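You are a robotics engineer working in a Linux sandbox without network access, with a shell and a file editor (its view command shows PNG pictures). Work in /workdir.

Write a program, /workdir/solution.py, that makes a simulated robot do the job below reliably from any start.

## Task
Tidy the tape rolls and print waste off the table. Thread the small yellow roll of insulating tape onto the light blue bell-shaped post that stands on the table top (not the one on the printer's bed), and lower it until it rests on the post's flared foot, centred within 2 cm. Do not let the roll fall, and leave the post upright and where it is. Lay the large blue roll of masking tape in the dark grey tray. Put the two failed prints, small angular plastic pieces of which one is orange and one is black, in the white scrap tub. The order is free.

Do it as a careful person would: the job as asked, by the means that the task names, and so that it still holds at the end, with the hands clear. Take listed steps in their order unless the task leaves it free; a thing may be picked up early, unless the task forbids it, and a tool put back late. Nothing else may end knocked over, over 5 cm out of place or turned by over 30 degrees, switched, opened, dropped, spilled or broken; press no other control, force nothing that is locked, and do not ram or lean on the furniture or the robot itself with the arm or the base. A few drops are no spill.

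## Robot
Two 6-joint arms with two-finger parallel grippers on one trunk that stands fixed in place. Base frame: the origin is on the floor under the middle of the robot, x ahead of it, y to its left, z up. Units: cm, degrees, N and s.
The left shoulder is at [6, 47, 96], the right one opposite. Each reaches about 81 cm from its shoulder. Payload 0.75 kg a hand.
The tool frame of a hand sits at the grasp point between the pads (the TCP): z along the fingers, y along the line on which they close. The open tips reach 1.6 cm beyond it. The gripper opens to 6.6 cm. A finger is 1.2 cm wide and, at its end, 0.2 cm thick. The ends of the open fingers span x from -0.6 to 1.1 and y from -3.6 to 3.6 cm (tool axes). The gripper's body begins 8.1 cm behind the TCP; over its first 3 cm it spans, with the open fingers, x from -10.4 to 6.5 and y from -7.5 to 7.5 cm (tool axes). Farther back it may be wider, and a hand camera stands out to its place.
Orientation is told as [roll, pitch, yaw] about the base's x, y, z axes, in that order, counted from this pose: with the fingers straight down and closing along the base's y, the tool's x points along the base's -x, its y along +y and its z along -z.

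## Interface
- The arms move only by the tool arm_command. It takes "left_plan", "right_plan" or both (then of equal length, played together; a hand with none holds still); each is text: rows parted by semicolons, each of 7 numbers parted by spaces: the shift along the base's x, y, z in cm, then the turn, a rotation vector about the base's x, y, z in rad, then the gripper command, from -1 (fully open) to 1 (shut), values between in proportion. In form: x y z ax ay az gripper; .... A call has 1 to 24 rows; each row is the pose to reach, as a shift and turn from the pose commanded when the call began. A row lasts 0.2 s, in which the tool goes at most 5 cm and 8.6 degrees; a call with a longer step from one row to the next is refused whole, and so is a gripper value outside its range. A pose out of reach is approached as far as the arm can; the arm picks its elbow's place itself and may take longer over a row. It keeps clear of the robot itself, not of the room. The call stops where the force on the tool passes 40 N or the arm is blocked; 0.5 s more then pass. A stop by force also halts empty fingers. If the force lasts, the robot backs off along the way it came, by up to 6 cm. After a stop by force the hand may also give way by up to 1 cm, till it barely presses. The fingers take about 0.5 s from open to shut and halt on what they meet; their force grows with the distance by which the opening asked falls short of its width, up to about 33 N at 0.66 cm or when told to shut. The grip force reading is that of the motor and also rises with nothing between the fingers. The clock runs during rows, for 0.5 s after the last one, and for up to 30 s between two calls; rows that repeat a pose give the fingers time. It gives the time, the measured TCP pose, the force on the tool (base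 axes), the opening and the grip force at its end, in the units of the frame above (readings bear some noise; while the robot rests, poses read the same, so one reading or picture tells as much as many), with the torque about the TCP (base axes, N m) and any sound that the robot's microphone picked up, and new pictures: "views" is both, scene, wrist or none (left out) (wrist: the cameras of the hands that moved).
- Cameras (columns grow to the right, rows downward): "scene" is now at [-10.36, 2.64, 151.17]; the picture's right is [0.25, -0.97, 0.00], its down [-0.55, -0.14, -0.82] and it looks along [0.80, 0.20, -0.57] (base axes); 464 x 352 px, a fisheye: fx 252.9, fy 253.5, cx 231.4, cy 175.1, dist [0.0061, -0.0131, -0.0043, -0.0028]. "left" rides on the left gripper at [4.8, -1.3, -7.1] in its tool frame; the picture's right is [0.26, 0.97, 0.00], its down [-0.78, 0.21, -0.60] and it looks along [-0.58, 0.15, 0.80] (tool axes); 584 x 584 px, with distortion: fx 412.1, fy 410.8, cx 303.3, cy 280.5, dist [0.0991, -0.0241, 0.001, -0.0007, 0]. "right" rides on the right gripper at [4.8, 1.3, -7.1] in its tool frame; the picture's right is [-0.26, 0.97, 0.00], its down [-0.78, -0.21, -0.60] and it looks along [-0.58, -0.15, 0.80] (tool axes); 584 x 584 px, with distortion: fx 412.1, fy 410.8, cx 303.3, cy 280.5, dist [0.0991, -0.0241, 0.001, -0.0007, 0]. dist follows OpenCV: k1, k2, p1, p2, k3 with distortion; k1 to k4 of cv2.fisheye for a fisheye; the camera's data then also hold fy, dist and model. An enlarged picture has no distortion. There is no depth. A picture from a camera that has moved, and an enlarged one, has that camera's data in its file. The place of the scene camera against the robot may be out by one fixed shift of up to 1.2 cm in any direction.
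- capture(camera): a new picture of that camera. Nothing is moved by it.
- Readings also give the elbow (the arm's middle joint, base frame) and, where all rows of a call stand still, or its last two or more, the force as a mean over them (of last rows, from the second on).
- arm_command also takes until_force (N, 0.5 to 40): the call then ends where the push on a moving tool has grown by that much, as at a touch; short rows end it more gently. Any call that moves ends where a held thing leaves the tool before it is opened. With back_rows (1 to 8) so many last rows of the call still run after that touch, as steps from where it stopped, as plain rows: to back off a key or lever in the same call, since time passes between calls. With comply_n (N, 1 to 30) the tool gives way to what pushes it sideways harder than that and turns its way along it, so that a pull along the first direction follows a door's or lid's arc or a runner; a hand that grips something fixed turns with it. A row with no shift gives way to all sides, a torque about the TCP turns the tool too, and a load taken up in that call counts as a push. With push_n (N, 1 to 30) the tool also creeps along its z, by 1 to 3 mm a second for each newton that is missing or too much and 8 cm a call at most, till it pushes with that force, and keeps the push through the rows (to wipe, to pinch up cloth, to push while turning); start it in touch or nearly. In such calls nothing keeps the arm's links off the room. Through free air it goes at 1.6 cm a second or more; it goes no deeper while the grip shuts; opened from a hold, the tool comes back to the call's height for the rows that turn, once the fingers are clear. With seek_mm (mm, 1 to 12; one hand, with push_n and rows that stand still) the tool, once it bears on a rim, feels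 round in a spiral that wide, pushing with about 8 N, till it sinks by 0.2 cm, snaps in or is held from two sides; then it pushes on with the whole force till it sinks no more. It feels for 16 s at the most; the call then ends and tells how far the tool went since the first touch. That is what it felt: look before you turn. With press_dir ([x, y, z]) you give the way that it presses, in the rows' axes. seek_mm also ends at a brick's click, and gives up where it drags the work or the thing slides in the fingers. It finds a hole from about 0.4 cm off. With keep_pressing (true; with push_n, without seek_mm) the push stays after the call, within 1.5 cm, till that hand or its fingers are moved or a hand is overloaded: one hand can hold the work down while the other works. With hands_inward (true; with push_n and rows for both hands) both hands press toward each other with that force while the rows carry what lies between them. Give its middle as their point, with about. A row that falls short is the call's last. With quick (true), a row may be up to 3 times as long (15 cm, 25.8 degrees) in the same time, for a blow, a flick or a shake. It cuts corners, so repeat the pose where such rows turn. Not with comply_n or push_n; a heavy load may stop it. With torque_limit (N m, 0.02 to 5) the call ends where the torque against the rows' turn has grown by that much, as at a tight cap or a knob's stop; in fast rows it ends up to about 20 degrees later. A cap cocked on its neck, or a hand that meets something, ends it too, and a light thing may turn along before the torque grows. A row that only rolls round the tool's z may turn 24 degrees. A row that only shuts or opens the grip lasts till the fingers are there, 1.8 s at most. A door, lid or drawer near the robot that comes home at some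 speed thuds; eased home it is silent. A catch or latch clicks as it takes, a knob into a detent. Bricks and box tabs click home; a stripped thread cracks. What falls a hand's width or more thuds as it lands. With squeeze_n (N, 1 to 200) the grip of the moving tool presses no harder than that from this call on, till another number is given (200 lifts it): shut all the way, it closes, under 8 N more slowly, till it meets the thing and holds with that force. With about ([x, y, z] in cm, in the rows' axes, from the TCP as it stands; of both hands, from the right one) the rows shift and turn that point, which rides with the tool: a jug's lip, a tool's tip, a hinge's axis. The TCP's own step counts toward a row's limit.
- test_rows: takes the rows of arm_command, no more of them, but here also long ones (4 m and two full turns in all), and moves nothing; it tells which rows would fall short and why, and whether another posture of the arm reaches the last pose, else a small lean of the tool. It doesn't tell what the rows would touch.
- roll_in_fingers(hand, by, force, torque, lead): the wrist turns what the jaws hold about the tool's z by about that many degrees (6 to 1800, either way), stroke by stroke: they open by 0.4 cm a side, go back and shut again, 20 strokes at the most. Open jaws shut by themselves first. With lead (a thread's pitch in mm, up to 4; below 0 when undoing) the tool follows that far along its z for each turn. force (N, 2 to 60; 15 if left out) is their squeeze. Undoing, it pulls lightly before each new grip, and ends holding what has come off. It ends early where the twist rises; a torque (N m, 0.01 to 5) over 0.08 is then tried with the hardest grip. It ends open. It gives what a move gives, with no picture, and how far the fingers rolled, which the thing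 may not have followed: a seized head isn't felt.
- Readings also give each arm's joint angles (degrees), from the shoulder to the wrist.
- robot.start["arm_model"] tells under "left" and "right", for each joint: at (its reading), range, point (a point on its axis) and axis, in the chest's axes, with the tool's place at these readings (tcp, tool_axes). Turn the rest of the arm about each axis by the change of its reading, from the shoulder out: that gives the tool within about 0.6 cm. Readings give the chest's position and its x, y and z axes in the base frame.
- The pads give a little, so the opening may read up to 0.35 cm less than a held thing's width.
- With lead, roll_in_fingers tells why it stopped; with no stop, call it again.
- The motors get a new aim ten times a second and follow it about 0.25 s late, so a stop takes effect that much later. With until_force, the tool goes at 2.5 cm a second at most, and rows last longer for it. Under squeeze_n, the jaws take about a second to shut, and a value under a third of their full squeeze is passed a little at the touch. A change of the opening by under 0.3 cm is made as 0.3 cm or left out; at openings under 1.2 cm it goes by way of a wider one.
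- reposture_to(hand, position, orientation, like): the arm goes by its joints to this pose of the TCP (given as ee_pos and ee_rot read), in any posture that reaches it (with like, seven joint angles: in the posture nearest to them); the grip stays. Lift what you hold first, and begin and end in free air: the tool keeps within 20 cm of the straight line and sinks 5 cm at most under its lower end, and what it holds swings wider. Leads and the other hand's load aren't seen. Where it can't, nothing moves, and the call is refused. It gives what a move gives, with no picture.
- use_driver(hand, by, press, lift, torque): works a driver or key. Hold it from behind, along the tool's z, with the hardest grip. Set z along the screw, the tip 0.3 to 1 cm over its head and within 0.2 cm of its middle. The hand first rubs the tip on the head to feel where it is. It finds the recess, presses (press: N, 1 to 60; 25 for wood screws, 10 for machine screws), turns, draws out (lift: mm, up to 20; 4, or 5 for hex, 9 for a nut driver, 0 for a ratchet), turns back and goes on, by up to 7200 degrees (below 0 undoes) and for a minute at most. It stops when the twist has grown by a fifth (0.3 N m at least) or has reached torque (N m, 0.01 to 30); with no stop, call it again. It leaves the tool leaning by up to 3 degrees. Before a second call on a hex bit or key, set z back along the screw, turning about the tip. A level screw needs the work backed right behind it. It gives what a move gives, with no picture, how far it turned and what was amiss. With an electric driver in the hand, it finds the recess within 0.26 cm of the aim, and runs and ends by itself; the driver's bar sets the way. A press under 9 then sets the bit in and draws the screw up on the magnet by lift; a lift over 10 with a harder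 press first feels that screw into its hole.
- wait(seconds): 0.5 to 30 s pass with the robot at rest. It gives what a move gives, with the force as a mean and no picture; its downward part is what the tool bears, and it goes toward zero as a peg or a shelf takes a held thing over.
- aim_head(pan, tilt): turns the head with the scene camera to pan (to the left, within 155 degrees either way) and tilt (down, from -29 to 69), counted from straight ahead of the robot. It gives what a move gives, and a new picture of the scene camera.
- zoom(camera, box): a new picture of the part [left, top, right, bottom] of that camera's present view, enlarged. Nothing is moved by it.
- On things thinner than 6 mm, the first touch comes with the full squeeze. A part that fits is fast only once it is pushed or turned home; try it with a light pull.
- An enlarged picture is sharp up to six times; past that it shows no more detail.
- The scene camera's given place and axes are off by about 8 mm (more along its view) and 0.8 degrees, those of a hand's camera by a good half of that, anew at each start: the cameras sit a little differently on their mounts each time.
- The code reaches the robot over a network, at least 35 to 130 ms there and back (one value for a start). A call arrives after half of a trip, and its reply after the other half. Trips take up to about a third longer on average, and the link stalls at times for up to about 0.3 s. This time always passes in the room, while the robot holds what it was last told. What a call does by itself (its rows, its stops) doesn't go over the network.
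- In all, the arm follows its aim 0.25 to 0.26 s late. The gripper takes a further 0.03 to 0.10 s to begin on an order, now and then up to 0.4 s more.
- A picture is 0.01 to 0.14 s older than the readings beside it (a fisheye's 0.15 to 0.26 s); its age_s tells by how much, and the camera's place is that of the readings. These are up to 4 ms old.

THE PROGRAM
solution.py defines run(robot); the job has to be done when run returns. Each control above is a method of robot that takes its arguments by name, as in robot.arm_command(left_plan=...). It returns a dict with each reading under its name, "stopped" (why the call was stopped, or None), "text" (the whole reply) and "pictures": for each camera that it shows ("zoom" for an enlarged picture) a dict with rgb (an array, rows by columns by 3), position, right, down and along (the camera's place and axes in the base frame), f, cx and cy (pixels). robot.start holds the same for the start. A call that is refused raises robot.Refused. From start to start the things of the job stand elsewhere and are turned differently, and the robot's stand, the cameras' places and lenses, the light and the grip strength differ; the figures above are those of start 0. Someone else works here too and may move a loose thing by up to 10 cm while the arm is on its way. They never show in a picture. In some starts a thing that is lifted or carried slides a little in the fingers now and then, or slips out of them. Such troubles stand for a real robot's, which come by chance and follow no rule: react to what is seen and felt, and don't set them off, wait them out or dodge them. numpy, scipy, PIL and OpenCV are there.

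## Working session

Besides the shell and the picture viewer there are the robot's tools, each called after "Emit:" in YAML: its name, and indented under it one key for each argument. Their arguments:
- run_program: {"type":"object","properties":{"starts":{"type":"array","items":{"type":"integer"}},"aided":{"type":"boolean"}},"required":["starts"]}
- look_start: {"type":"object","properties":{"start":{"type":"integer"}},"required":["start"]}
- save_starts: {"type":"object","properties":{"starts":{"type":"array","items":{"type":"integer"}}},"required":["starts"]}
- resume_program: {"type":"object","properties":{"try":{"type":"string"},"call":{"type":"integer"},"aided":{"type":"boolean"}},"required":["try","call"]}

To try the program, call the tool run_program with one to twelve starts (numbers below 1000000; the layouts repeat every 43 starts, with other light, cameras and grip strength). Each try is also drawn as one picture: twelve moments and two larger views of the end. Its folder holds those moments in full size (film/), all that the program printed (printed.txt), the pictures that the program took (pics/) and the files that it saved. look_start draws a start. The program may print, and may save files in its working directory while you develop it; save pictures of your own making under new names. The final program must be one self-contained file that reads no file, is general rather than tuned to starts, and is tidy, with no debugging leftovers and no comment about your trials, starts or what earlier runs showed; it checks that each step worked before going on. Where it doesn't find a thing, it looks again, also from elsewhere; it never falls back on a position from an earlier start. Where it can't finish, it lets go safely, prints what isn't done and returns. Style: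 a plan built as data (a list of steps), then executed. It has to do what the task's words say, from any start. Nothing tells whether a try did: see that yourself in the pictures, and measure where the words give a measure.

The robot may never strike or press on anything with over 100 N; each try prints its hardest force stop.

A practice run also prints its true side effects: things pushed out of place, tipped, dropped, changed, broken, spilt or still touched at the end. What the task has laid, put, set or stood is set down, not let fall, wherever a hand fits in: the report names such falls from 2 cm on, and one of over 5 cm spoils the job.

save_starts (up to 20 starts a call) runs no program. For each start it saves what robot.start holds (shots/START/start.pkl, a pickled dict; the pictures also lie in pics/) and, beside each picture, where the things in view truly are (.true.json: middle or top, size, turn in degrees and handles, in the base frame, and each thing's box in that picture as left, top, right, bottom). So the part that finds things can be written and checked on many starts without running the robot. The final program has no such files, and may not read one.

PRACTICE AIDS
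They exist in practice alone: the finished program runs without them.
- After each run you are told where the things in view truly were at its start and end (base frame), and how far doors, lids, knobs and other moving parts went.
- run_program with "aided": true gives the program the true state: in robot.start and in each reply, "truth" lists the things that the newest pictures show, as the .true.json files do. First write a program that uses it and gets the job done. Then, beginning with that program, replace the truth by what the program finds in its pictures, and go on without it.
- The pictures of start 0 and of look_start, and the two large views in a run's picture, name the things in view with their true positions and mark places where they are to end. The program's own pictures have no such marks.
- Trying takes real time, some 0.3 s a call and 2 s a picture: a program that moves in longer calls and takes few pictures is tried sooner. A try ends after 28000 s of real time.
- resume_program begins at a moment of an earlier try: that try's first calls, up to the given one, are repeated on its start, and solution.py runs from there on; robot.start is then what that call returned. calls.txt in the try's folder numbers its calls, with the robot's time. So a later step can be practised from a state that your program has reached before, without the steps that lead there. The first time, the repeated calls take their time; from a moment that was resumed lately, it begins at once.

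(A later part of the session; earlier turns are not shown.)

View /workdir/v/a.png

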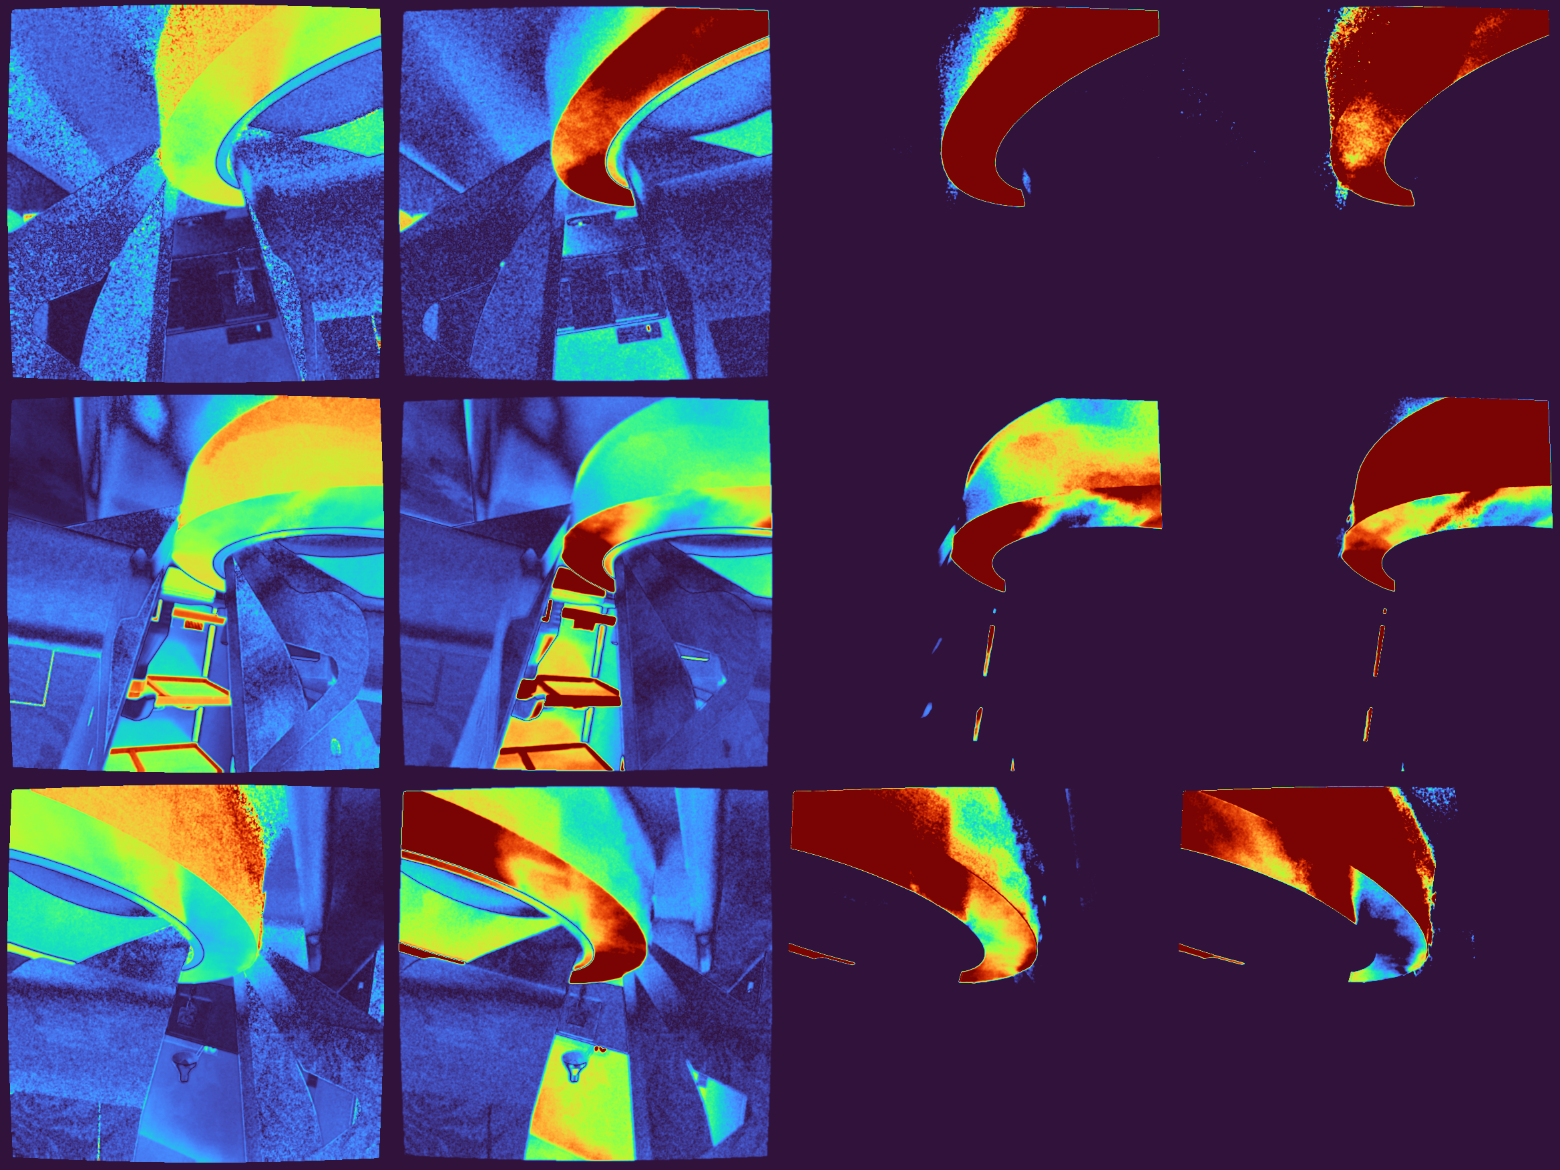

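```bash
cd /workdir; ls; wc -l src/*.py sol.py; cat build.sh; cat src/10_head.py src/20_arm.py
```

```text
__pycache__
a1.py
a2.py
a3.py
a4.py
a5.py
a6.py
a7.py
b1.py
b2.py
b3.py
b4.py
b5.py
b6.py
b7.py
bak
build.sh
c1.py
c2.py
c3.py
c4.py
c5.py
c6.py
chk.py
dev.py
dev_solution.py
dv.py
ed.py
err.pkl
fr.pkl
kin.py
kin0.py
layouts.pkl
lg.sh
lk.py
mg.py
mont.py
no.py
off.py
p1.py
p2.py
p3.py
p4.py
p5.py
p6.py
p6b.py
p7.py
p8.py
pics
plot.py
rec.py
replay.py
runs
shots
showlog.py
sol.py
solution.py
spy.py
src
start0
t1.py
t2.py
t3.py
t4.py
t5.py
t6.py
t6b.py
t6c.py
t7.py
t8.py
t9.py
tab.py
tab.txt
v
vis0.py
    90 src/10_head.py
    98 src/20_arm.py
   104 src/30_shapes.py
   115 src/40_view.py
   140 src/45_fit.py
    71 src/50_estimator.py
   226 src/60_world.py
    72 src/70_room.py
   245 src/80_planner.py
   212 src/90_hand.py
   138 src/95_job.py
  1511 sol.py
  3022 total
#!/bin/sh
cd /workdir; cat src/*.py > sol.py
"""Tidy two rolls of tape and two failed prints off the table.

The arms' readings and the cameras' mounts are off by centimetres and degrees, so the program calibrates
them as it works: it fits the known shapes to their outlines in each picture and solves all these sightings
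together for the joints' offsets, the mounts and the poses of the things. Grasps, views and seats are
chosen by a search over reach and clearance.

Units are cm and degrees. A pose is a 4 x 4 matrix; most helpers take stacks of them.
"""
from collections import namedtuple
from contextlib import suppress

import cv2
import numpy as np
from scipy import ndimage
from scipy.optimize import differential_evolution
from scipy.spatial.transform import Rotation


class Trouble(Exception):
    """A step did not go as planned."""


# ------------------------------------------------------------------------------------------------ poses

def shift(x=0.0, y=0.0, z=0.0):
    offset = np.stack(np.broadcast_arrays(x, y, z), -1)
    pose = np.tile(np.eye(4), offset.shape[:-1] + (1, 1))
    pose[..., :3, 3] = offset
    return pose


def turn(axis, degrees):
    i, j = {'x': (1, 2), 'y': (2, 0), 'z': (0, 1)}[axis]
    angle = np.radians(degrees)
    pose = np.tile(np.eye(4), np.shape(angle) + (1, 1))
    pose[..., i, i] = pose[..., j, j] = np.cos(angle)
    pose[..., j, i] = np.sin(angle)
    pose[..., i, j] = -np.sin(angle)
    return pose


def pointing(heading, tilt):
    """The tool with its fingers `tilt` off the vertical toward `heading`, closing along a level line."""
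    return turn('z', heading) @ turn('y', 180 - tilt)


def inverse(pose):
    return np.linalg.inv(pose)


def place_of(pose):
    return pose[..., :3, 3]


def transform(pose, points):
    return points @ np.swapaxes(pose[..., :3, :3], -1, -2) + pose[..., None, :3, 3]


def nudge(pose, change):
    """The pose shifted by change[:3] and turned about its own origin by the rotation vector change[3:]."""
    change = np.asarray(change, float)
    spin = Rotation.from_rotvec(np.radians(change[..., 3:]).reshape(-1, 3)).as_matrix()
    axes = spin.reshape(change.shape[:-1] + (3, 3)) @ pose[..., :3, :3]
    nudged = shift(*np.moveaxis(place_of(pose) + change[..., :3], -1, 0))
    nudged[..., :3, :3] = axes
    return nudged


def gap(pose, start):
    """The change that nudges `start` to `pose`."""
    spin = pose[..., :3, :3] @ np.swapaxes(start[..., :3, :3], -1, -2)
    vector = Rotation.from_matrix(spin.reshape(-1, 3, 3)).as_rotvec(degrees=True)
    return np.concatenate([place_of(pose) - place_of(start), vector.reshape(spin.shape[:-1])], -1)


def length(vectors):
    return np.linalg.norm(vectors, axis=-1)


def between(start, end, stride, twist):
    """Poses from just after `start` to `end`, at most `stride` cm and `twist` degrees apart."""
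    change = gap(end, start)
    count = int(np.ceil(max(length(change[:3]) / stride, length(change[3:]) / twist, 1)))
    return nudge(start, np.arange(1, count + 1)[:, None] / count * change)


def heading_of(vector):
    return np.degrees(np.arctan2(vector[..., 1], vector[..., 0]))


# ------------------------------------------------------------------------------------------------- arms

SIDES = {'left': 1, 'right': -1}
UPPER_ARM, FOREARM, HAND = 30.585, 30.0, 19.97
JOINT_LOW = np.array([-170, -88, 14, -120, 8, -170])
JOINT_HIGH = np.array([170, 80, 150, 120, 123, 170])
JOINT_PACE = np.array([3, 3, 4, 6, 5, 6])
OPEN, RELEASE = 6.6, 1.0


def arm_frames(shoulder, joints):
    """The poses of the elbow, the wrist and the tool."""
    swing, lift, bend, twist, pitch, roll = np.moveaxis(joints, -1, 0)
    elbow = shift(*np.moveaxis(shoulder, -1, 0)) @ turn('z', swing) @ turn('y', lift) @ shift(z=UPPER_ARM)
    wrist = elbow @ turn('y', bend) @ shift(z=FOREARM)
    return elbow, wrist, wrist @ turn('z', twist) @ turn('y', pitch) @ turn('z', roll) @ shift(z=HAND)


def solve_joints(shoulder, tool):
    """The joint angles for a tool pose, elbow up. Out of reach the elbow's angle is below zero."""
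    wrist = place_of(tool) - HAND * tool[..., :3, 2] - shoulder
    cosine = (length(wrist) ** 2 - UPPER_ARM ** 2 - FOREARM ** 2) / (2 * UPPER_ARM * FOREARM)
    bend = np.arccos(np.clip(cosine, -1, 1))
    lift = (np.arctan2(length(wrist[..., :2]), wrist[..., 2])
            - np.arctan2(FOREARM * np.sin(bend), UPPER_ARM + FOREARM * np.cos(bend)))
    swing, lift, bend = heading_of(wrist), np.degrees(lift), np.degrees(bend)
    hand = turn('y', -lift - bend) @ turn('z', -swing) @ tool
    return np.stack([swing, lift, bend - 100 * np.maximum(cosine - 1, 0), heading_of(hand[..., :3, 2]),
                     np.degrees(np.arccos(np.clip(hand[..., 2, 2], -1, 1))),
                     heading_of(hand[..., 2, :2] * [-1, 1])], -1)


def lead(joints, sense):
    """How far the commands must lead these joint angles: by a dead band along the last motion, and by the sag."""
    lever = length(place_of(arm_frames(np.zeros(3), joints)[1] @ shift(z=6))[:2]) / 50
    band = np.array([0.12, 0.18 + 0.93 * lever, 0.38, 0.07, 0.2, 0.09])
    return sense * band - np.array([0, 1.4 * lever, 0.4, 0, 0.08, 0])


class Arm:
    """Drives one arm to joint angles as they are read."""

    def __init__(self, robot, side):
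        self.robot, self.side = robot, side
        self.shoulder = np.array([6.0, 47.0 * SIDES[side], 96.0])
        self.home = solve_joints(self.shoulder, shift(25, self.shoulder[1], 118) @ pointing(0, 0))
        self.sense, self.opening, self.aim = np.zeros(6), OPEN, None
        self.read(robot.start)

    def read(self, reply):
        roll, pitch, yaw = reply[f'{self.side}_ee_rot']
        self.reading = (shift(*reply[f'{self.side}_ee_pos']) @ turn('z', yaw) @ turn('y', pitch)
                        @ turn('x', roll) @ pointing(0, 0))
        self.joints = solve_joints(self.shoulder, self.reading)
        self.posture = list(reply[f'{self.side}_joint angles'])
        self.width = reply[f'{self.side}_grip_width']

    def command(self, joints):
        return arm_frames(self.shoulder, joints + lead(joints, self.sense))[2]

    def reset(self, joints):
        """Goes to `joints` by an absolute command. Rows count from the last command, which is then known."""
        self.sense = np.zeros(6)
        aim = self.command(joints)
        orientation = Rotation.from_matrix((aim @ pointing(0, 0))[:3, :3]).as_euler('xyz', degrees=True)
        with suppress(self.robot.Refused):
            self.read(self.robot.reposture_to(hand=self.side, position=place_of(aim).tolist(),
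                                              orientation=orientation.tolist(), like=self.posture))
        self.aim = aim

    def follow(self, path):
        """Runs through the joint angles of `path` and settles."""
        rows, resting = [self.aim], self.joints
        for joints in path:
            moving = np.abs(joints - resting) > 0.04
            self.sense = np.where(moving, np.sign(joints - resting), self.sense)
            resting = np.where(moving, joints, resting)
            rows.extend(between(rows[-1], self.command(joints), 4.5, 8))
        self.play(rows[1:] + rows[-1:] * 3)

    def grip(self, opening):
        if opening != self.opening:
            self.opening = opening
            self.play([self.aim] * 5)

    def play(self, poses):
        for first in range(0, len(poses), 24):
            chunk = np.array(poses[first:first + 24])
            rows = gap(chunk, self.aim)
            rows = np.c_[rows[:, :3], np.radians(rows[:, 3:]), np.full(len(rows), 1 - 2 * self.opening / OPEN)]
            plan = ';'.join(' '.join(f'{value:.5f}' for value in row) for row in rows)
            reply = self.robot.arm_command(**{f'{self.side}_plan': plan}, views='none')
            self.read(reply)
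            self.aim = chunk[-1]
            if reply['stopped']:
                self.reset(self.joints)
                raise Trouble(f"the {self.side} arm was stopped: {reply['stopped']}")
```

```bash
cd /workdir; cat src/30_shapes.py src/40_view.py
```

```text
# ----------------------------------------------------------------------------------------------- shapes
# A loft is a stack of rounded rectangles, each (z, middle x, middle y, half x, half y, radius added).

def revolved(*profile):
    return np.array([(z, 0, 0, 0, 0, radius) for z, radius in profile], float)


def wedge(*levels):
    return np.array([(z, (x0 + x1) / 2, (y0 + y1) / 2, abs(x1 - x0) / 2, abs(y1 - y0) / 2, 0)
                     for z, (x0, x1), (y0, y1) in levels])


def block(xs, ys, zs):
    return wedge((zs[0], xs, ys), (zs[1], xs, ys))


def section(level):
    """The corners of one level of a loft, in turn."""
    z, x, y, half_x, half_y, radius = level
    count = 4 if radius == 0 else 16 if half_x else 64
    angle = (np.arange(count) + 0.5) * 2 * np.pi / count
    cos, sin = np.cos(angle), np.sin(angle)
    return np.c_[x + half_x * np.sign(cos) + radius * cos, y + half_y * np.sign(sin) + radius * sin,
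                 np.full(count, z)]


def along_loop(corners, spacing, measure=None):
    """Points spread evenly round a closed loop, and the side that each lies on."""
    measure = corners if measure is None else measure
    run = np.r_[0, np.cumsum(length(np.roll(measure, -1, 0) - measure))]
    count = max(int(np.ceil(run[-1] / spacing)), 4)
    index = np.interp((np.arange(count) + 0.5) / count * run[-1], run, np.arange(len(run)))
    side = np.minimum(index.astype(int), len(corners) - 1)
    return corners[side] + (index - side)[:, None] * (np.roll(corners, -1, 0) - corners)[side], side


def loft_distance(loft, points):
    z = points[..., 2]
    x, y, half_x, half_y, radius = (np.interp(z, loft[:, 0], column) for column in loft.T[1:])
    dx, dy = np.abs(points[..., 0] - x) - half_x, np.abs(points[..., 1] - y) - half_y
    across = np.hypot(np.maximum(dx, 0), np.maximum(dy, 0)) + np.minimum(np.maximum(dx, dy), 0) - radius
    beyond = np.maximum(loft[0, 0] - z, z - loft[-1, 0])
    return np.hypot(np.maximum(across, 0), np.maximum(beyond, 0)) + np.minimum(np.maximum(across, beyond), 0)


class Shape:
    """A union of lofts, less a cavity.

    The top face's colour ends inside at the radius `mouth`. Below the height `cut` the outline is not used.
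    """

    def __init__(self, *lofts, cavity=None, mouth=None, cut=-np.inf):
        self.lofts, self.cavity, self.cut = lofts, cavity, cut
        self.mouth = None if mouth is None else section((lofts[0][-1, 0], 0, 0, 0, 0, mouth))
        self.pieces = [np.r_[section(low), section(high)] for loft in lofts for low, high in zip(loft, loft[1:])]
        self.corners = np.concatenate(self.pieces)
        self.low, self.high = self.corners.min(0), self.corners.max(0)
        self.middle, self.size = (self.low + self.high) / 2, length(self.high - self.low)

    def distance(self, points, solid):
        distance = np.min([loft_distance(loft, points) for loft in self.lofts], 0)
        return distance if solid or self.cavity is None else np.maximum(distance, -loft_distance(self.cavity, points))

    def skin(self, spacing, rise):
        """Points on the outer surface, on levels at most `rise` apart; the corners are among them."""
        points = []
        for loft in self.lofts:
            for z in np.linspace(loft[0, 0], loft[-1, 0], int(np.ptp(loft[:, 0]) / rise) + 2):
                corners = section([np.interp(z, loft[:, 0], column) for column in loft.T])
                points += [corners] if len(corners) == 4 else []
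                if np.ptp(corners, axis=0).max() > spacing:
                    points.append(along_loop(corners, spacing)[0])
        return np.concatenate(points)


def finger_shape(opening, tips_only=False):
    """Both fingers in the tool's axes."""
    levels = [(-7.8, (-2.8, 3.1), (0.3, 3.0)), (-5.0, (-2.7, 3.0), (0.3, 2.6)),
              (-1.0, (-1.06, 1.41), (0.22, 1.12)), (1.6, (-0.25, 0.76), (0.0, 0.16))][2 * tips_only:]
    return Shape(*(wedge(*((z, xs, sign * (opening / 2 + np.array(ys))) for z, xs, ys in levels))
                   for sign in (1, -1)), cut=-0.99)


def palm_shape(side):
    """The rail of the fingers, the hand's camera and the block opposite, in the tool's axes."""
    camera_y = -1.3 * SIDES[side]
    return Shape(block((-2.6, 3.0), (-7.6, 7.6), (-11, -7.8)),
                 block((4.1, 6.5), (camera_y - 1.2, camera_y + 1.2), (-9.5, -6.6)),
                 block((-11.9, -2.6), (-2.8, 2.8), (-14, -10)))


POST = Shape(revolved((0, 3.15), (1.12, 3.15), (5.28, 1.56), (13.46, 1.56), (13.8, 1.21)))
SMALL_ROLL = Shape(revolved((0, 3.1), (1.9, 3.1)), cavity=revolved((-9, 1.7), (9, 1.7)), mouth=2.0)
LARGE_ROLL = Shape(revolved((0, 5.6), (2.5, 5.6)), cavity=revolved((-9, 3.8), (9, 3.8)), mouth=4.12)
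PRINT = Shape(block((-2.2, 2.2), (-1.5, 1.5), (0, 0.5)), block((-2.2, -1.7), (-1.5, 1.5), (0, 1.13)),
              block((-2.0, -1.5), (-1.3, 1.7), (1.13, 1.8)), block((-1.8, -1.3), (-1.1, 1.9), (1.8, 2.5)))
TRAY = Shape(np.array([(z, 0, 0, 8.7, 5.2, 1.3) for z in (0, 2.8)]),
             cavity=np.array([(z, 0, 0, 8.7, 5.2, 0.9) for z in (0.3, 2.8, 20)]), cut=1.4)
WRIST = Shape(revolved((-23, 3.3), (-11, 3.3)))
LIMB = Shape(revolved((-33, 4.5), (0, 3.3)))
TUB = Shape(revolved((0, 3.9), (7, 4.6)), cavity=revolved((0.4, 3.7), (7, 4.35), (20, 4.35)))
TUB_MOUTH = Shape(revolved((6.99, 4.1), (7, 4.1)))


# --------------------------------------------------------------------------------------------- pictures

TABLE_HEIGHT = 90.0
WORK_AREA = ((22.0, 74.0), (-56.0, 60.0))
HUES = {'orange': (22, 11), 'yellow': (52, 11), 'light blue': (198, 12), 'blue': (225, 14)}


def ramp(value, zero, one):
    return np.clip((value - zero) / (one - zero), 0, 1)


def grid(xs, ys, step):
    return np.stack(np.meshgrid(np.arange(*xs, step), np.arange(*ys, step), indexing='ij'), -1)


EVERYWHERE = grid(*WORK_AREA, 9).reshape(-1, 2) + 4


def camera_pose(picture):
    pose = shift(*picture['position'])
    pose[:3, :3] = Rotation.from_matrix(np.c_[picture['right'], picture['down'], picture['along']]).as_matrix()
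    return pose


class View:
    """A picture without distortion, its colours taken relative to the table top's."""

    def __init__(self, rgb, filled, focal, centre, camera, whites):
        """`whites` gathers the table's colour in this camera's pictures, as some of them show little of it."""
        self.filled, self.focal, self.centre = filled, focal, np.asarray(centre, float)
        smooth = cv2.GaussianBlur(rgb.astype(np.float32), (0, 0), 0.8)
        spots = grid(*WORK_AREA, 1.0).reshape(-1, 2)
        pixels = self.project(transform(inverse(camera), np.c_[spots, np.full(len(spots), TABLE_HEIGHT)]))
        colours = self.sample(smooth, pixels)[self.sample(filled, pixels) > 0]
        pale = colours[(colours.min(1) > 0.65 * colours.max(1)) & (colours.max(1) > 70)]
        if len(pale) < 20:
            pale = smooth[smooth.min(2) >= np.percentile(smooth.min(2), 80)]
        whites.append(np.median(pale[pale.sum(1) >= np.percentile(pale.sum(1), 30)], 0))
        usual = np.median(sorted(whites, key=sum)[len(whites) // 2:], 0)
        self.colours = np.float32(smooth / usual / np.clip(whites[-1].sum() / usual.sum(), 0.8, 1.15))
        self.hsv = cv2.cvtColor(self.colours, cv2.COLOR_RGB2HSV)
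        self.maps = {}

    @classmethod
    def of(cls, pictures, whites):
        """One view from one picture, or from several enlarged parts of the same picture."""
        focal = np.mean([picture['f'] for picture in pictures])
        spans = [[(np.array(corner) - (picture['cx'], picture['cy'])) * focal / picture['f']
                  for corner in ((0, 0), picture['rgb'].shape[1::-1])] for picture in pictures]
        low, high = np.min(spans, (0, 1)).round(), np.max(spans, (0, 1)).round()
        size = tuple(int(extent) for extent in high - low)
        rgb, filled = np.zeros(size[::-1] + (3,), np.uint8), np.zeros(size[::-1], np.uint8)
        for picture in sorted(pictures, key=lambda part: part['f']):
            lens = np.array([[picture['f'], 0, picture['cx']], [0, picture.get('fy', picture['f']), picture['cy']],
                             [0, 0, 1]])
            ideal = np.array([[focal, 0, -low[0]], [0, focal, -low[1]], [0, 0, 1]])
            columns, rows = cv2.initUndistortRectifyMap(lens, picture.get('dist'), None, ideal, size, cv2.CV_32FC1)
            height, width = picture['rgb'].shape[:2]
            inside = (columns >= 1) & (columns <= width - 2) & (rows >= 1) & (rows <= height - 2)
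            rgb[inside] = cv2.remap(picture['rgb'], columns, rows, cv2.INTER_LINEAR)[inside]
            filled[inside] = 1
        return cls(rgb, filled, focal, -low, camera_pose(pictures[0]), whites)

    def project(self, points):
        return self.focal * points[..., :2] / np.maximum(points[..., 2:], 0.3) + self.centre

    @staticmethod
    def sample(image, pixels):
        """The image's values at these (column, row) places, and zero outside it."""
        flat = pixels.reshape(-1, 2).astype(np.float32)
        padded = np.r_[flat, np.zeros((-len(flat) % 1024 or 1024, 2), np.float32)].reshape(-1, 1024, 2)
        values = cv2.remap(image, np.clip(padded, -9, 30000), None, cv2.INTER_LINEAR)
        return values.reshape((-1,) + image.shape[2:])[:len(flat)].reshape(pixels.shape[:-1] + image.shape[2:])

    def silhouette(self, shape, pose, margin, hollow=False):
        """The pixels that the shape hides, widened by `margin` cm; if hollow, less its opening."""
        mask = np.zeros(self.filled.shape, np.uint8)
        for colour, pieces in ((1, shape.pieces), (0, [section(shape.cavity[1])] if hollow else [])):
            for points in (transform(pose, piece) for piece in pieces):
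                if points[:, 2].max() > 0.3:
                    hull = cv2.convexHull(np.int32(self.project(points)))
                    cv2.fillConvexPoly(mask, hull, colour)
                    cv2.polylines(mask, [hull], True, 1, int(2 * margin * self.focal / max(points[:, 2].max(), 5)) + 1)
        return mask > 0

    def likeness(self, look):
        """How much each pixel looks like a thing of this colour, from 0 to 1."""
        if look not in self.maps:
            hue, saturation, value = cv2.split(self.hsv)
            coloured = ramp(saturation, 0.15, 0.4) * ramp(value * saturation, 0.06, 0.16)
            bluish = cv2.GaussianBlur((self.colours[..., 2] - self.colours[..., 0]) / (value + 0.1), (0, 0), 0.8)
            if look in HUES:
                middle, spread = HUES[look]
                self.maps[look] = coloured * ramp(np.abs(hue - middle), spread + 3, spread - 3)
            elif look == 'black':
                self.maps[look] = (1 - coloured) * ramp(value - 1.5 * bluish, 0.8, 0.45)
            elif look == 'matt black':
                self.maps[look] = (1 - coloured) * ramp(value, 0.65, 0.45) * ramp(bluish, 0.1, 0.04)
            elif look == 'blue-grey':
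                self.maps[look] = ramp(saturation, 0.45, 0.3) * ramp(value, 0.95, 0.8) * ramp(bluish, 0.03, 0.11)
            else:
                ridge = cv2.morphologyEx(value, cv2.MORPH_TOPHAT, np.ones((11, 11), np.uint8))
                self.maps[look] = (1 - coloured) * ramp(value, 0.6, 0.8) * ramp(ridge, 0.04, 0.14)
        return self.maps[look]

    def blurred(self, look, pixels):
        """The likeness as seen at a coarser grain; a thin rim is first widened to it."""
        key = look, max(int(round(pixels)), 1)
        if key not in self.maps:
            width = key[1] | 1 if look == 'pale rim' else 1
            widened = cv2.dilate(self.likeness(look), np.ones((width, width), np.uint8))
            self.maps[key] = cv2.GaussianBlur(widened, (0, 0), key[1] / 3)
        return self.maps[key]
```

```bash
cd /workdir; cat src/45_fit.py src/50_estimator.py
```

```text
# --------------------------------------------------------------------------- fitting shapes to outlines

Pattern = namedtuple('Pattern', 'shape look slack nearest', defaults=[0])
Fit = namedtuple('Fit', 'pose weights offsets support exposure surprise')
GRAIN = 0.5


def edge_stencil(look):
    """Steps outward from an outline, and the weights of the likeness there: a ridge or a fall."""
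    return (np.array([-2, 0, 2]), np.array([-0.5, 1, -0.5])) if look == 'pale rim' else (np.array([-1, 1]), np.array([1, -1]))


def outline(view, shape, pose, count):
    """About `count` points of the outline in and near the picture, in the camera's axes, and their normals."""
    loops = [transform(pose, piece) for piece in shape.pieces]
    hulls = [cv2.convexHull(np.float32(view.project(loop)), returnPoints=False)[:, 0] for loop in loops]
    loops = [loop[hull] for loop, hull in zip(loops, hulls)]
    if shape.mouth is not None:
        mouth = transform(pose, shape.mouth)
        loops.append(mouth[cv2.convexHull(np.float32(view.project(mouth)), clockwise=True, returnPoints=False)[:, 0]])
    flats = [view.project(loop) for loop in loops]
    size = np.array(view.filled.shape[::-1])
    spacing = 2.7 * length(np.clip(np.ptp(np.concatenate(flats), axis=0), 10, size)) / count
    sides = [np.roll(flat, -1, 0) - flat for flat in flats]
    outward = [side[:, ::-1] * (1, -1) / (length(side)[:, None] + 1e-9) for side in sides]
    points, normals = [], []
    for index, (loop, flat) in enumerate(zip(loops, flats)):
        spread, side = along_loop(loop, spacing, flat)
        beside = view.project(spread) + 0.7 * outward[index][side]
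        free = (spread[:, 2] > 1) & ((spread - place_of(pose)) @ pose[:3, 2] > shape.cut)
        free &= (np.abs(beside - size / 2) < size / 2 + 0.5 * size.min()).all(1)
        for other in range(len(hulls) if index < len(hulls) else 0):
            if other != index:
                free &= (beside @ outward[other].T - (flats[other] * outward[other]).sum(1)).max(1) > 0
        points.append(spread[free])
        normals.append(outward[index][side][free])
    return np.concatenate(points), np.concatenate(normals)


def pixel_rates(view, pose, points):
    """How the points move in the picture as the pose is nudged: points by 2 by 6."""
    x, y, z = points.T
    zero = np.zeros(len(points))
    by_place = view.focal * np.moveaxis(np.array([[1 / z, zero, -x / z ** 2], [zero, 1 / z, -y / z ** 2]]), -1, 0)
    return np.concatenate([by_place, np.radians(np.cross((points - place_of(pose))[:, None], by_place))], -1)


def slide(view, clear, pattern, pose, covariance):
    """Slides the outline over the picture as far as the covariance allows; gives the best score and pose."""
    points, normals = outline(view, pattern.shape, pose, 50)
    if len(points) < 10:
        return 0.0, pose
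    middle = transform(pose, pattern.shape.middle[None])
    grain = GRAIN * view.focal / max(points[:, 2].mean(), 5)
    rates = pixel_rates(view, pose, middle)[0]
    doubt = rates @ covariance @ rates.T + np.eye(2) * (grain / 3) ** 2
    steps = np.minimum(3.5 * np.sqrt(np.diag(doubt)) // grain, 25)
    moves = grain * grid((-steps[0], steps[0] + 1), (-steps[1], steps[1] + 1), 1).reshape(-1, 2)
    surprise = (moves @ np.linalg.inv(doubt) * moves).sum(1)
    moves, surprise = moves[surprise < 14], surprise[surprise < 14]
    taps, weights = edge_stencil(pattern.look)
    probes = view.project(points) + grain * normals * taps[:, None, None] + moves[:, None, None]
    contrast = weights @ view.sample(view.blurred(pattern.look, grain), probes)
    usable = view.sample(clear, probes).min(1)
    scores = (contrast * usable).sum(1) / np.maximum(usable.sum(1), 0.6 * len(points))
    best = np.argmax(scores - 0.005 * surprise)
    goal = view.project(middle)[0] + moves[best]
    for _ in range(2):
        middle = transform(pose, pattern.shape.middle[None])
        rates = pixel_rates(view, pose, middle)[0]
        gain = covariance @ rates.T @ np.linalg.inv(rates @ covariance @ rates.T + np.eye(2))
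        pose = nudge(pose, gain @ (goal - view.project(middle)[0]))
    return scores[best], pose


def align(view, clear, pattern, pose, covariance):
    """The pose near this one at which the outline best meets the picture, nearer and farther ones tried too."""
    ray = np.r_[transform(pose, pattern.shape.middle[None])[0], 0, 0, 0]
    farther = covariance @ ray / np.sqrt(ray @ covariance @ ray)
    depths = np.array([0, -1, 1, -2, 2, -3, 3])
    scores, poses = zip(*(slide(view, clear, pattern, nudge(pose, depth * farther), covariance) for depth in depths))
    return poses[np.argmax(scores - 0.01 * depths ** 2)]


def find_edges(view, clear, look, pixels, normals, reach):
    """For each outline point: how far out its edge lies, how clear that is, and whether it can be seen."""
    along = np.arange(-np.ceil(reach) - 5, np.ceil(reach) + 5.5)
    probes = pixels[:, None] + normals[:, None] * along[:, None]
    taps, weights = edge_stencil(look)
    stencil = np.bincount(4 + 2 * taps, weights, 9)
    contrast = ndimage.correlate1d(view.sample(view.likeness(look), probes), stencil, axis=1)
    usable = ndimage.minimum_filter1d(view.sample(clear, probes), 5, axis=1)
    best = np.argmax(contrast * usable * np.maximum(1 - 0.5 * (along / reach) ** 2, 0) * (np.abs(along) <= reach), 1)
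    colours = view.sample(view.colours, probes)
    if look == 'pale rim':
        sharpness = np.maximum(ndimage.correlate1d(colours.sum(2), stencil, axis=1), 0)
    else:
        sharpness = length(np.gradient(colours, axis=1)) * (np.maximum(contrast, 0) if look == 'blue-grey' else 1)
    weights = sharpness ** 3 * (np.abs(along - along[best, None]) <= 2) + 1e-12
    every = np.arange(len(pixels))
    return (weights @ along / weights.sum(1), (contrast * usable)[every, best], usable[:, len(along) // 2] > 0)


def is_in_sight(pixels, usable):
    """Whether a fifth of an outline shows, or else a good stretch of it."""
    return usable.sum() >= 8 and (usable.mean() > 0.2 or usable.sum() * np.median(length(pixels[1:] - pixels[:-1])) > 90)


def fit_outline(view, clear, pattern, pose, expected, covariance):
    """Fits the pose to the edges near its outline, or gives None where too little of it is in view.

    The result holds what the picture alone tells: weights @ gap(true pose, pose) should equal offsets.
    """
    prior = np.linalg.inv(np.linalg.cholesky(covariance))
    swell = 0.0
    for narrowing in (1.4, 1.0, 0.7, 0.4, 0.25, 0.15, 0.15):
        points, normals = outline(view, pattern.shape, pose, 160)
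        if len(points) < 20:
            return None
        scale = view.focal / np.median(points[:, 2])
        noise = np.hypot(0.5, pattern.slack * scale)
        reach = max(narrowing * GRAIN * scale, 3 * noise + 1)
        misses, contrast, usable = find_edges(view, clear, pattern.look, view.project(points), normals, reach)
        if not is_in_sight(view.project(points), usable):
            return None
        agreement = usable * ramp(contrast, 0.1, 0.35) / (1 + ((misses - swell) / (0.5 * reach)) ** 2) ** 2
        rates = np.einsum('ni,nij->nj', normals, pixel_rates(view, pose, points))
        # The first column lets the whole outline swell a little, as blur and the shape's errors make it.
        rows = np.c_[np.ones(len(points)), rates, misses] * np.sqrt(agreement * 40 / len(points))[:, None] / noise
        rows = np.linalg.qr(np.r_[rows, np.eye(1, 8) / (0.7 * noise)], mode='r')[:7]
        strayed = gap(pose, expected)
        system = np.r_[rows, np.c_[np.zeros(6), prior, -prior @ strayed]]
        solution = np.linalg.lstsq(system[:, :7], system[:, 7], rcond=None)[0]
        swell, step, pose = solution[0], solution[1:], nudge(pose, solution[1:])
    hits = usable & (contrast > 0.2) & (np.abs(misses - swell - rates @ step) < 2 * noise + 0.3)
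    weights = rows[1:, 1:7]
    surprise = np.sum((system[:, :7] @ solution - system[:, 7]) ** 2)
    return Fit(pose, weights, rows[1:, 7] - weights @ step, hits.sum() / usable.sum(), usable.mean(), surprise)


# ------------------------------------------------------------------------------------------ calibration
# A chain leads from the base to a camera or a thing. It has three blocks of six unknowns: the offsets of an
# arm's joints, the error of the carrier (a tool or the table) and the body's own error.

Chain = namedtuple('Chain', 'on_arm shoulder joints nominal blocks')
Sighting = namedtuple('Sighting', 'camera thing pose weights offsets time')
UNMODELLED = np.array([0.06, 0.06, 0.06, 0.4, 0.4, 0.4])


def stacked(records):
    return type(records[0])(*(stacked(column) if isinstance(column[0], Chain) else np.array(column)
                              for column in zip(*records)))


def chain_poses(chain, values):
    tool = arm_frames(chain.shoulder, chain.joints + values[..., 0, :])[2]
    carrier = np.where(np.asarray(chain.on_arm)[..., None, None], tool, np.eye(4))
    return carrier @ nudge(np.eye(4), values[..., 1, :]) @ nudge(chain.nominal, values[..., 2, :])


class Estimator:
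    """Robust least squares over all sightings so far; the later ones count for more."""

    def __init__(self):
        self.values, self.spreads, self.covariance = np.zeros((0, 6)), np.zeros(0), np.zeros((0, 0))
        self.sightings = []
        self.time = 0

    def add_block(self, *spreads):
        self.values, self.spreads = np.r_[self.values, np.zeros((1, 6))], np.r_[self.spreads, spreads]
        self.covariance = np.pad(self.covariance, (0, 6))
        self.covariance[-6:, -6:] = np.diag(np.square(spreads))
        return len(self.values) - 1

    def pose(self, chain):
        return chain_poses(chain, self.values[list(chain.blocks)])

    def relative(self, cameras, things):
        """Each thing's pose in its camera, and the rates at which all unknowns change that pose."""
        blocks, step = np.c_[cameras.blocks, things.blocks], 1e-5
        trials = step * np.eye(19, 18, -1).reshape(19, 1, 3, 6)
        seers = inverse(chain_poses(cameras, self.values[cameras.blocks] + trials))
        seen = chain_poses(things, self.values[things.blocks] + trials)
        poses = seers[0] @ seen[0]
        local = gap(np.r_[seers[1:] @ seen[0], seers[0] @ seen[1:]], poses) / step
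        rates = np.zeros((len(blocks), self.values.size, 6))
        columns = (6 * blocks[:, :, None] + np.arange(6)).reshape(len(blocks), 36)
        np.add.at(rates, (np.arange(len(blocks))[:, None], columns), np.moveaxis(local, 0, 1))
        return poses, np.swapaxes(rates, 1, 2)

    def expect(self, camera, thing):
        """Where the camera should see the thing, and the covariance of that pose."""
        (pose,), (rates,) = self.relative(stacked([camera]), stacked([thing]))
        return pose, rates @ self.covariance @ rates.T + np.diag(UNMODELLED ** 2)

    def add_sighting(self, camera, thing, fit):
        soften = np.linalg.inv(np.linalg.cholesky(np.eye(6) + fit.weights * UNMODELLED ** 2 @ fit.weights.T))
        self.sightings.append(Sighting(camera, thing, fit.pose, soften @ fit.weights, soften @ fit.offsets, self.time))
        sightings = stacked(self.sightings)
        for trusting in (True, False):
            poses, rates = self.relative(sightings.camera, sightings.thing)
            misses = sightings.offsets - np.einsum('nij,nj->ni', sightings.weights, gap(poses, sightings.pose))
            trust = 1 / (1 + np.sum(misses ** 2, 1) / 15) / (1 + 0.1 * (self.time - sightings.time))
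            trust[-1] = 1 if trusting else trust[-1]
            rows = (np.sqrt(trust)[:, None, None] * sightings.weights @ rates * self.spreads).reshape(misses.size, -1)
            spread = np.linalg.inv(rows.T @ rows + np.eye(self.values.size))
            pull = rows.T @ (np.sqrt(trust)[:, None] * misses).ravel() - self.values.ravel() / (self.spreads + 1e-12)
            self.values += (self.spreads * (spread @ pull)).reshape(-1, 6)
        self.covariance = spread * np.outer(self.spreads, self.spreads)
```

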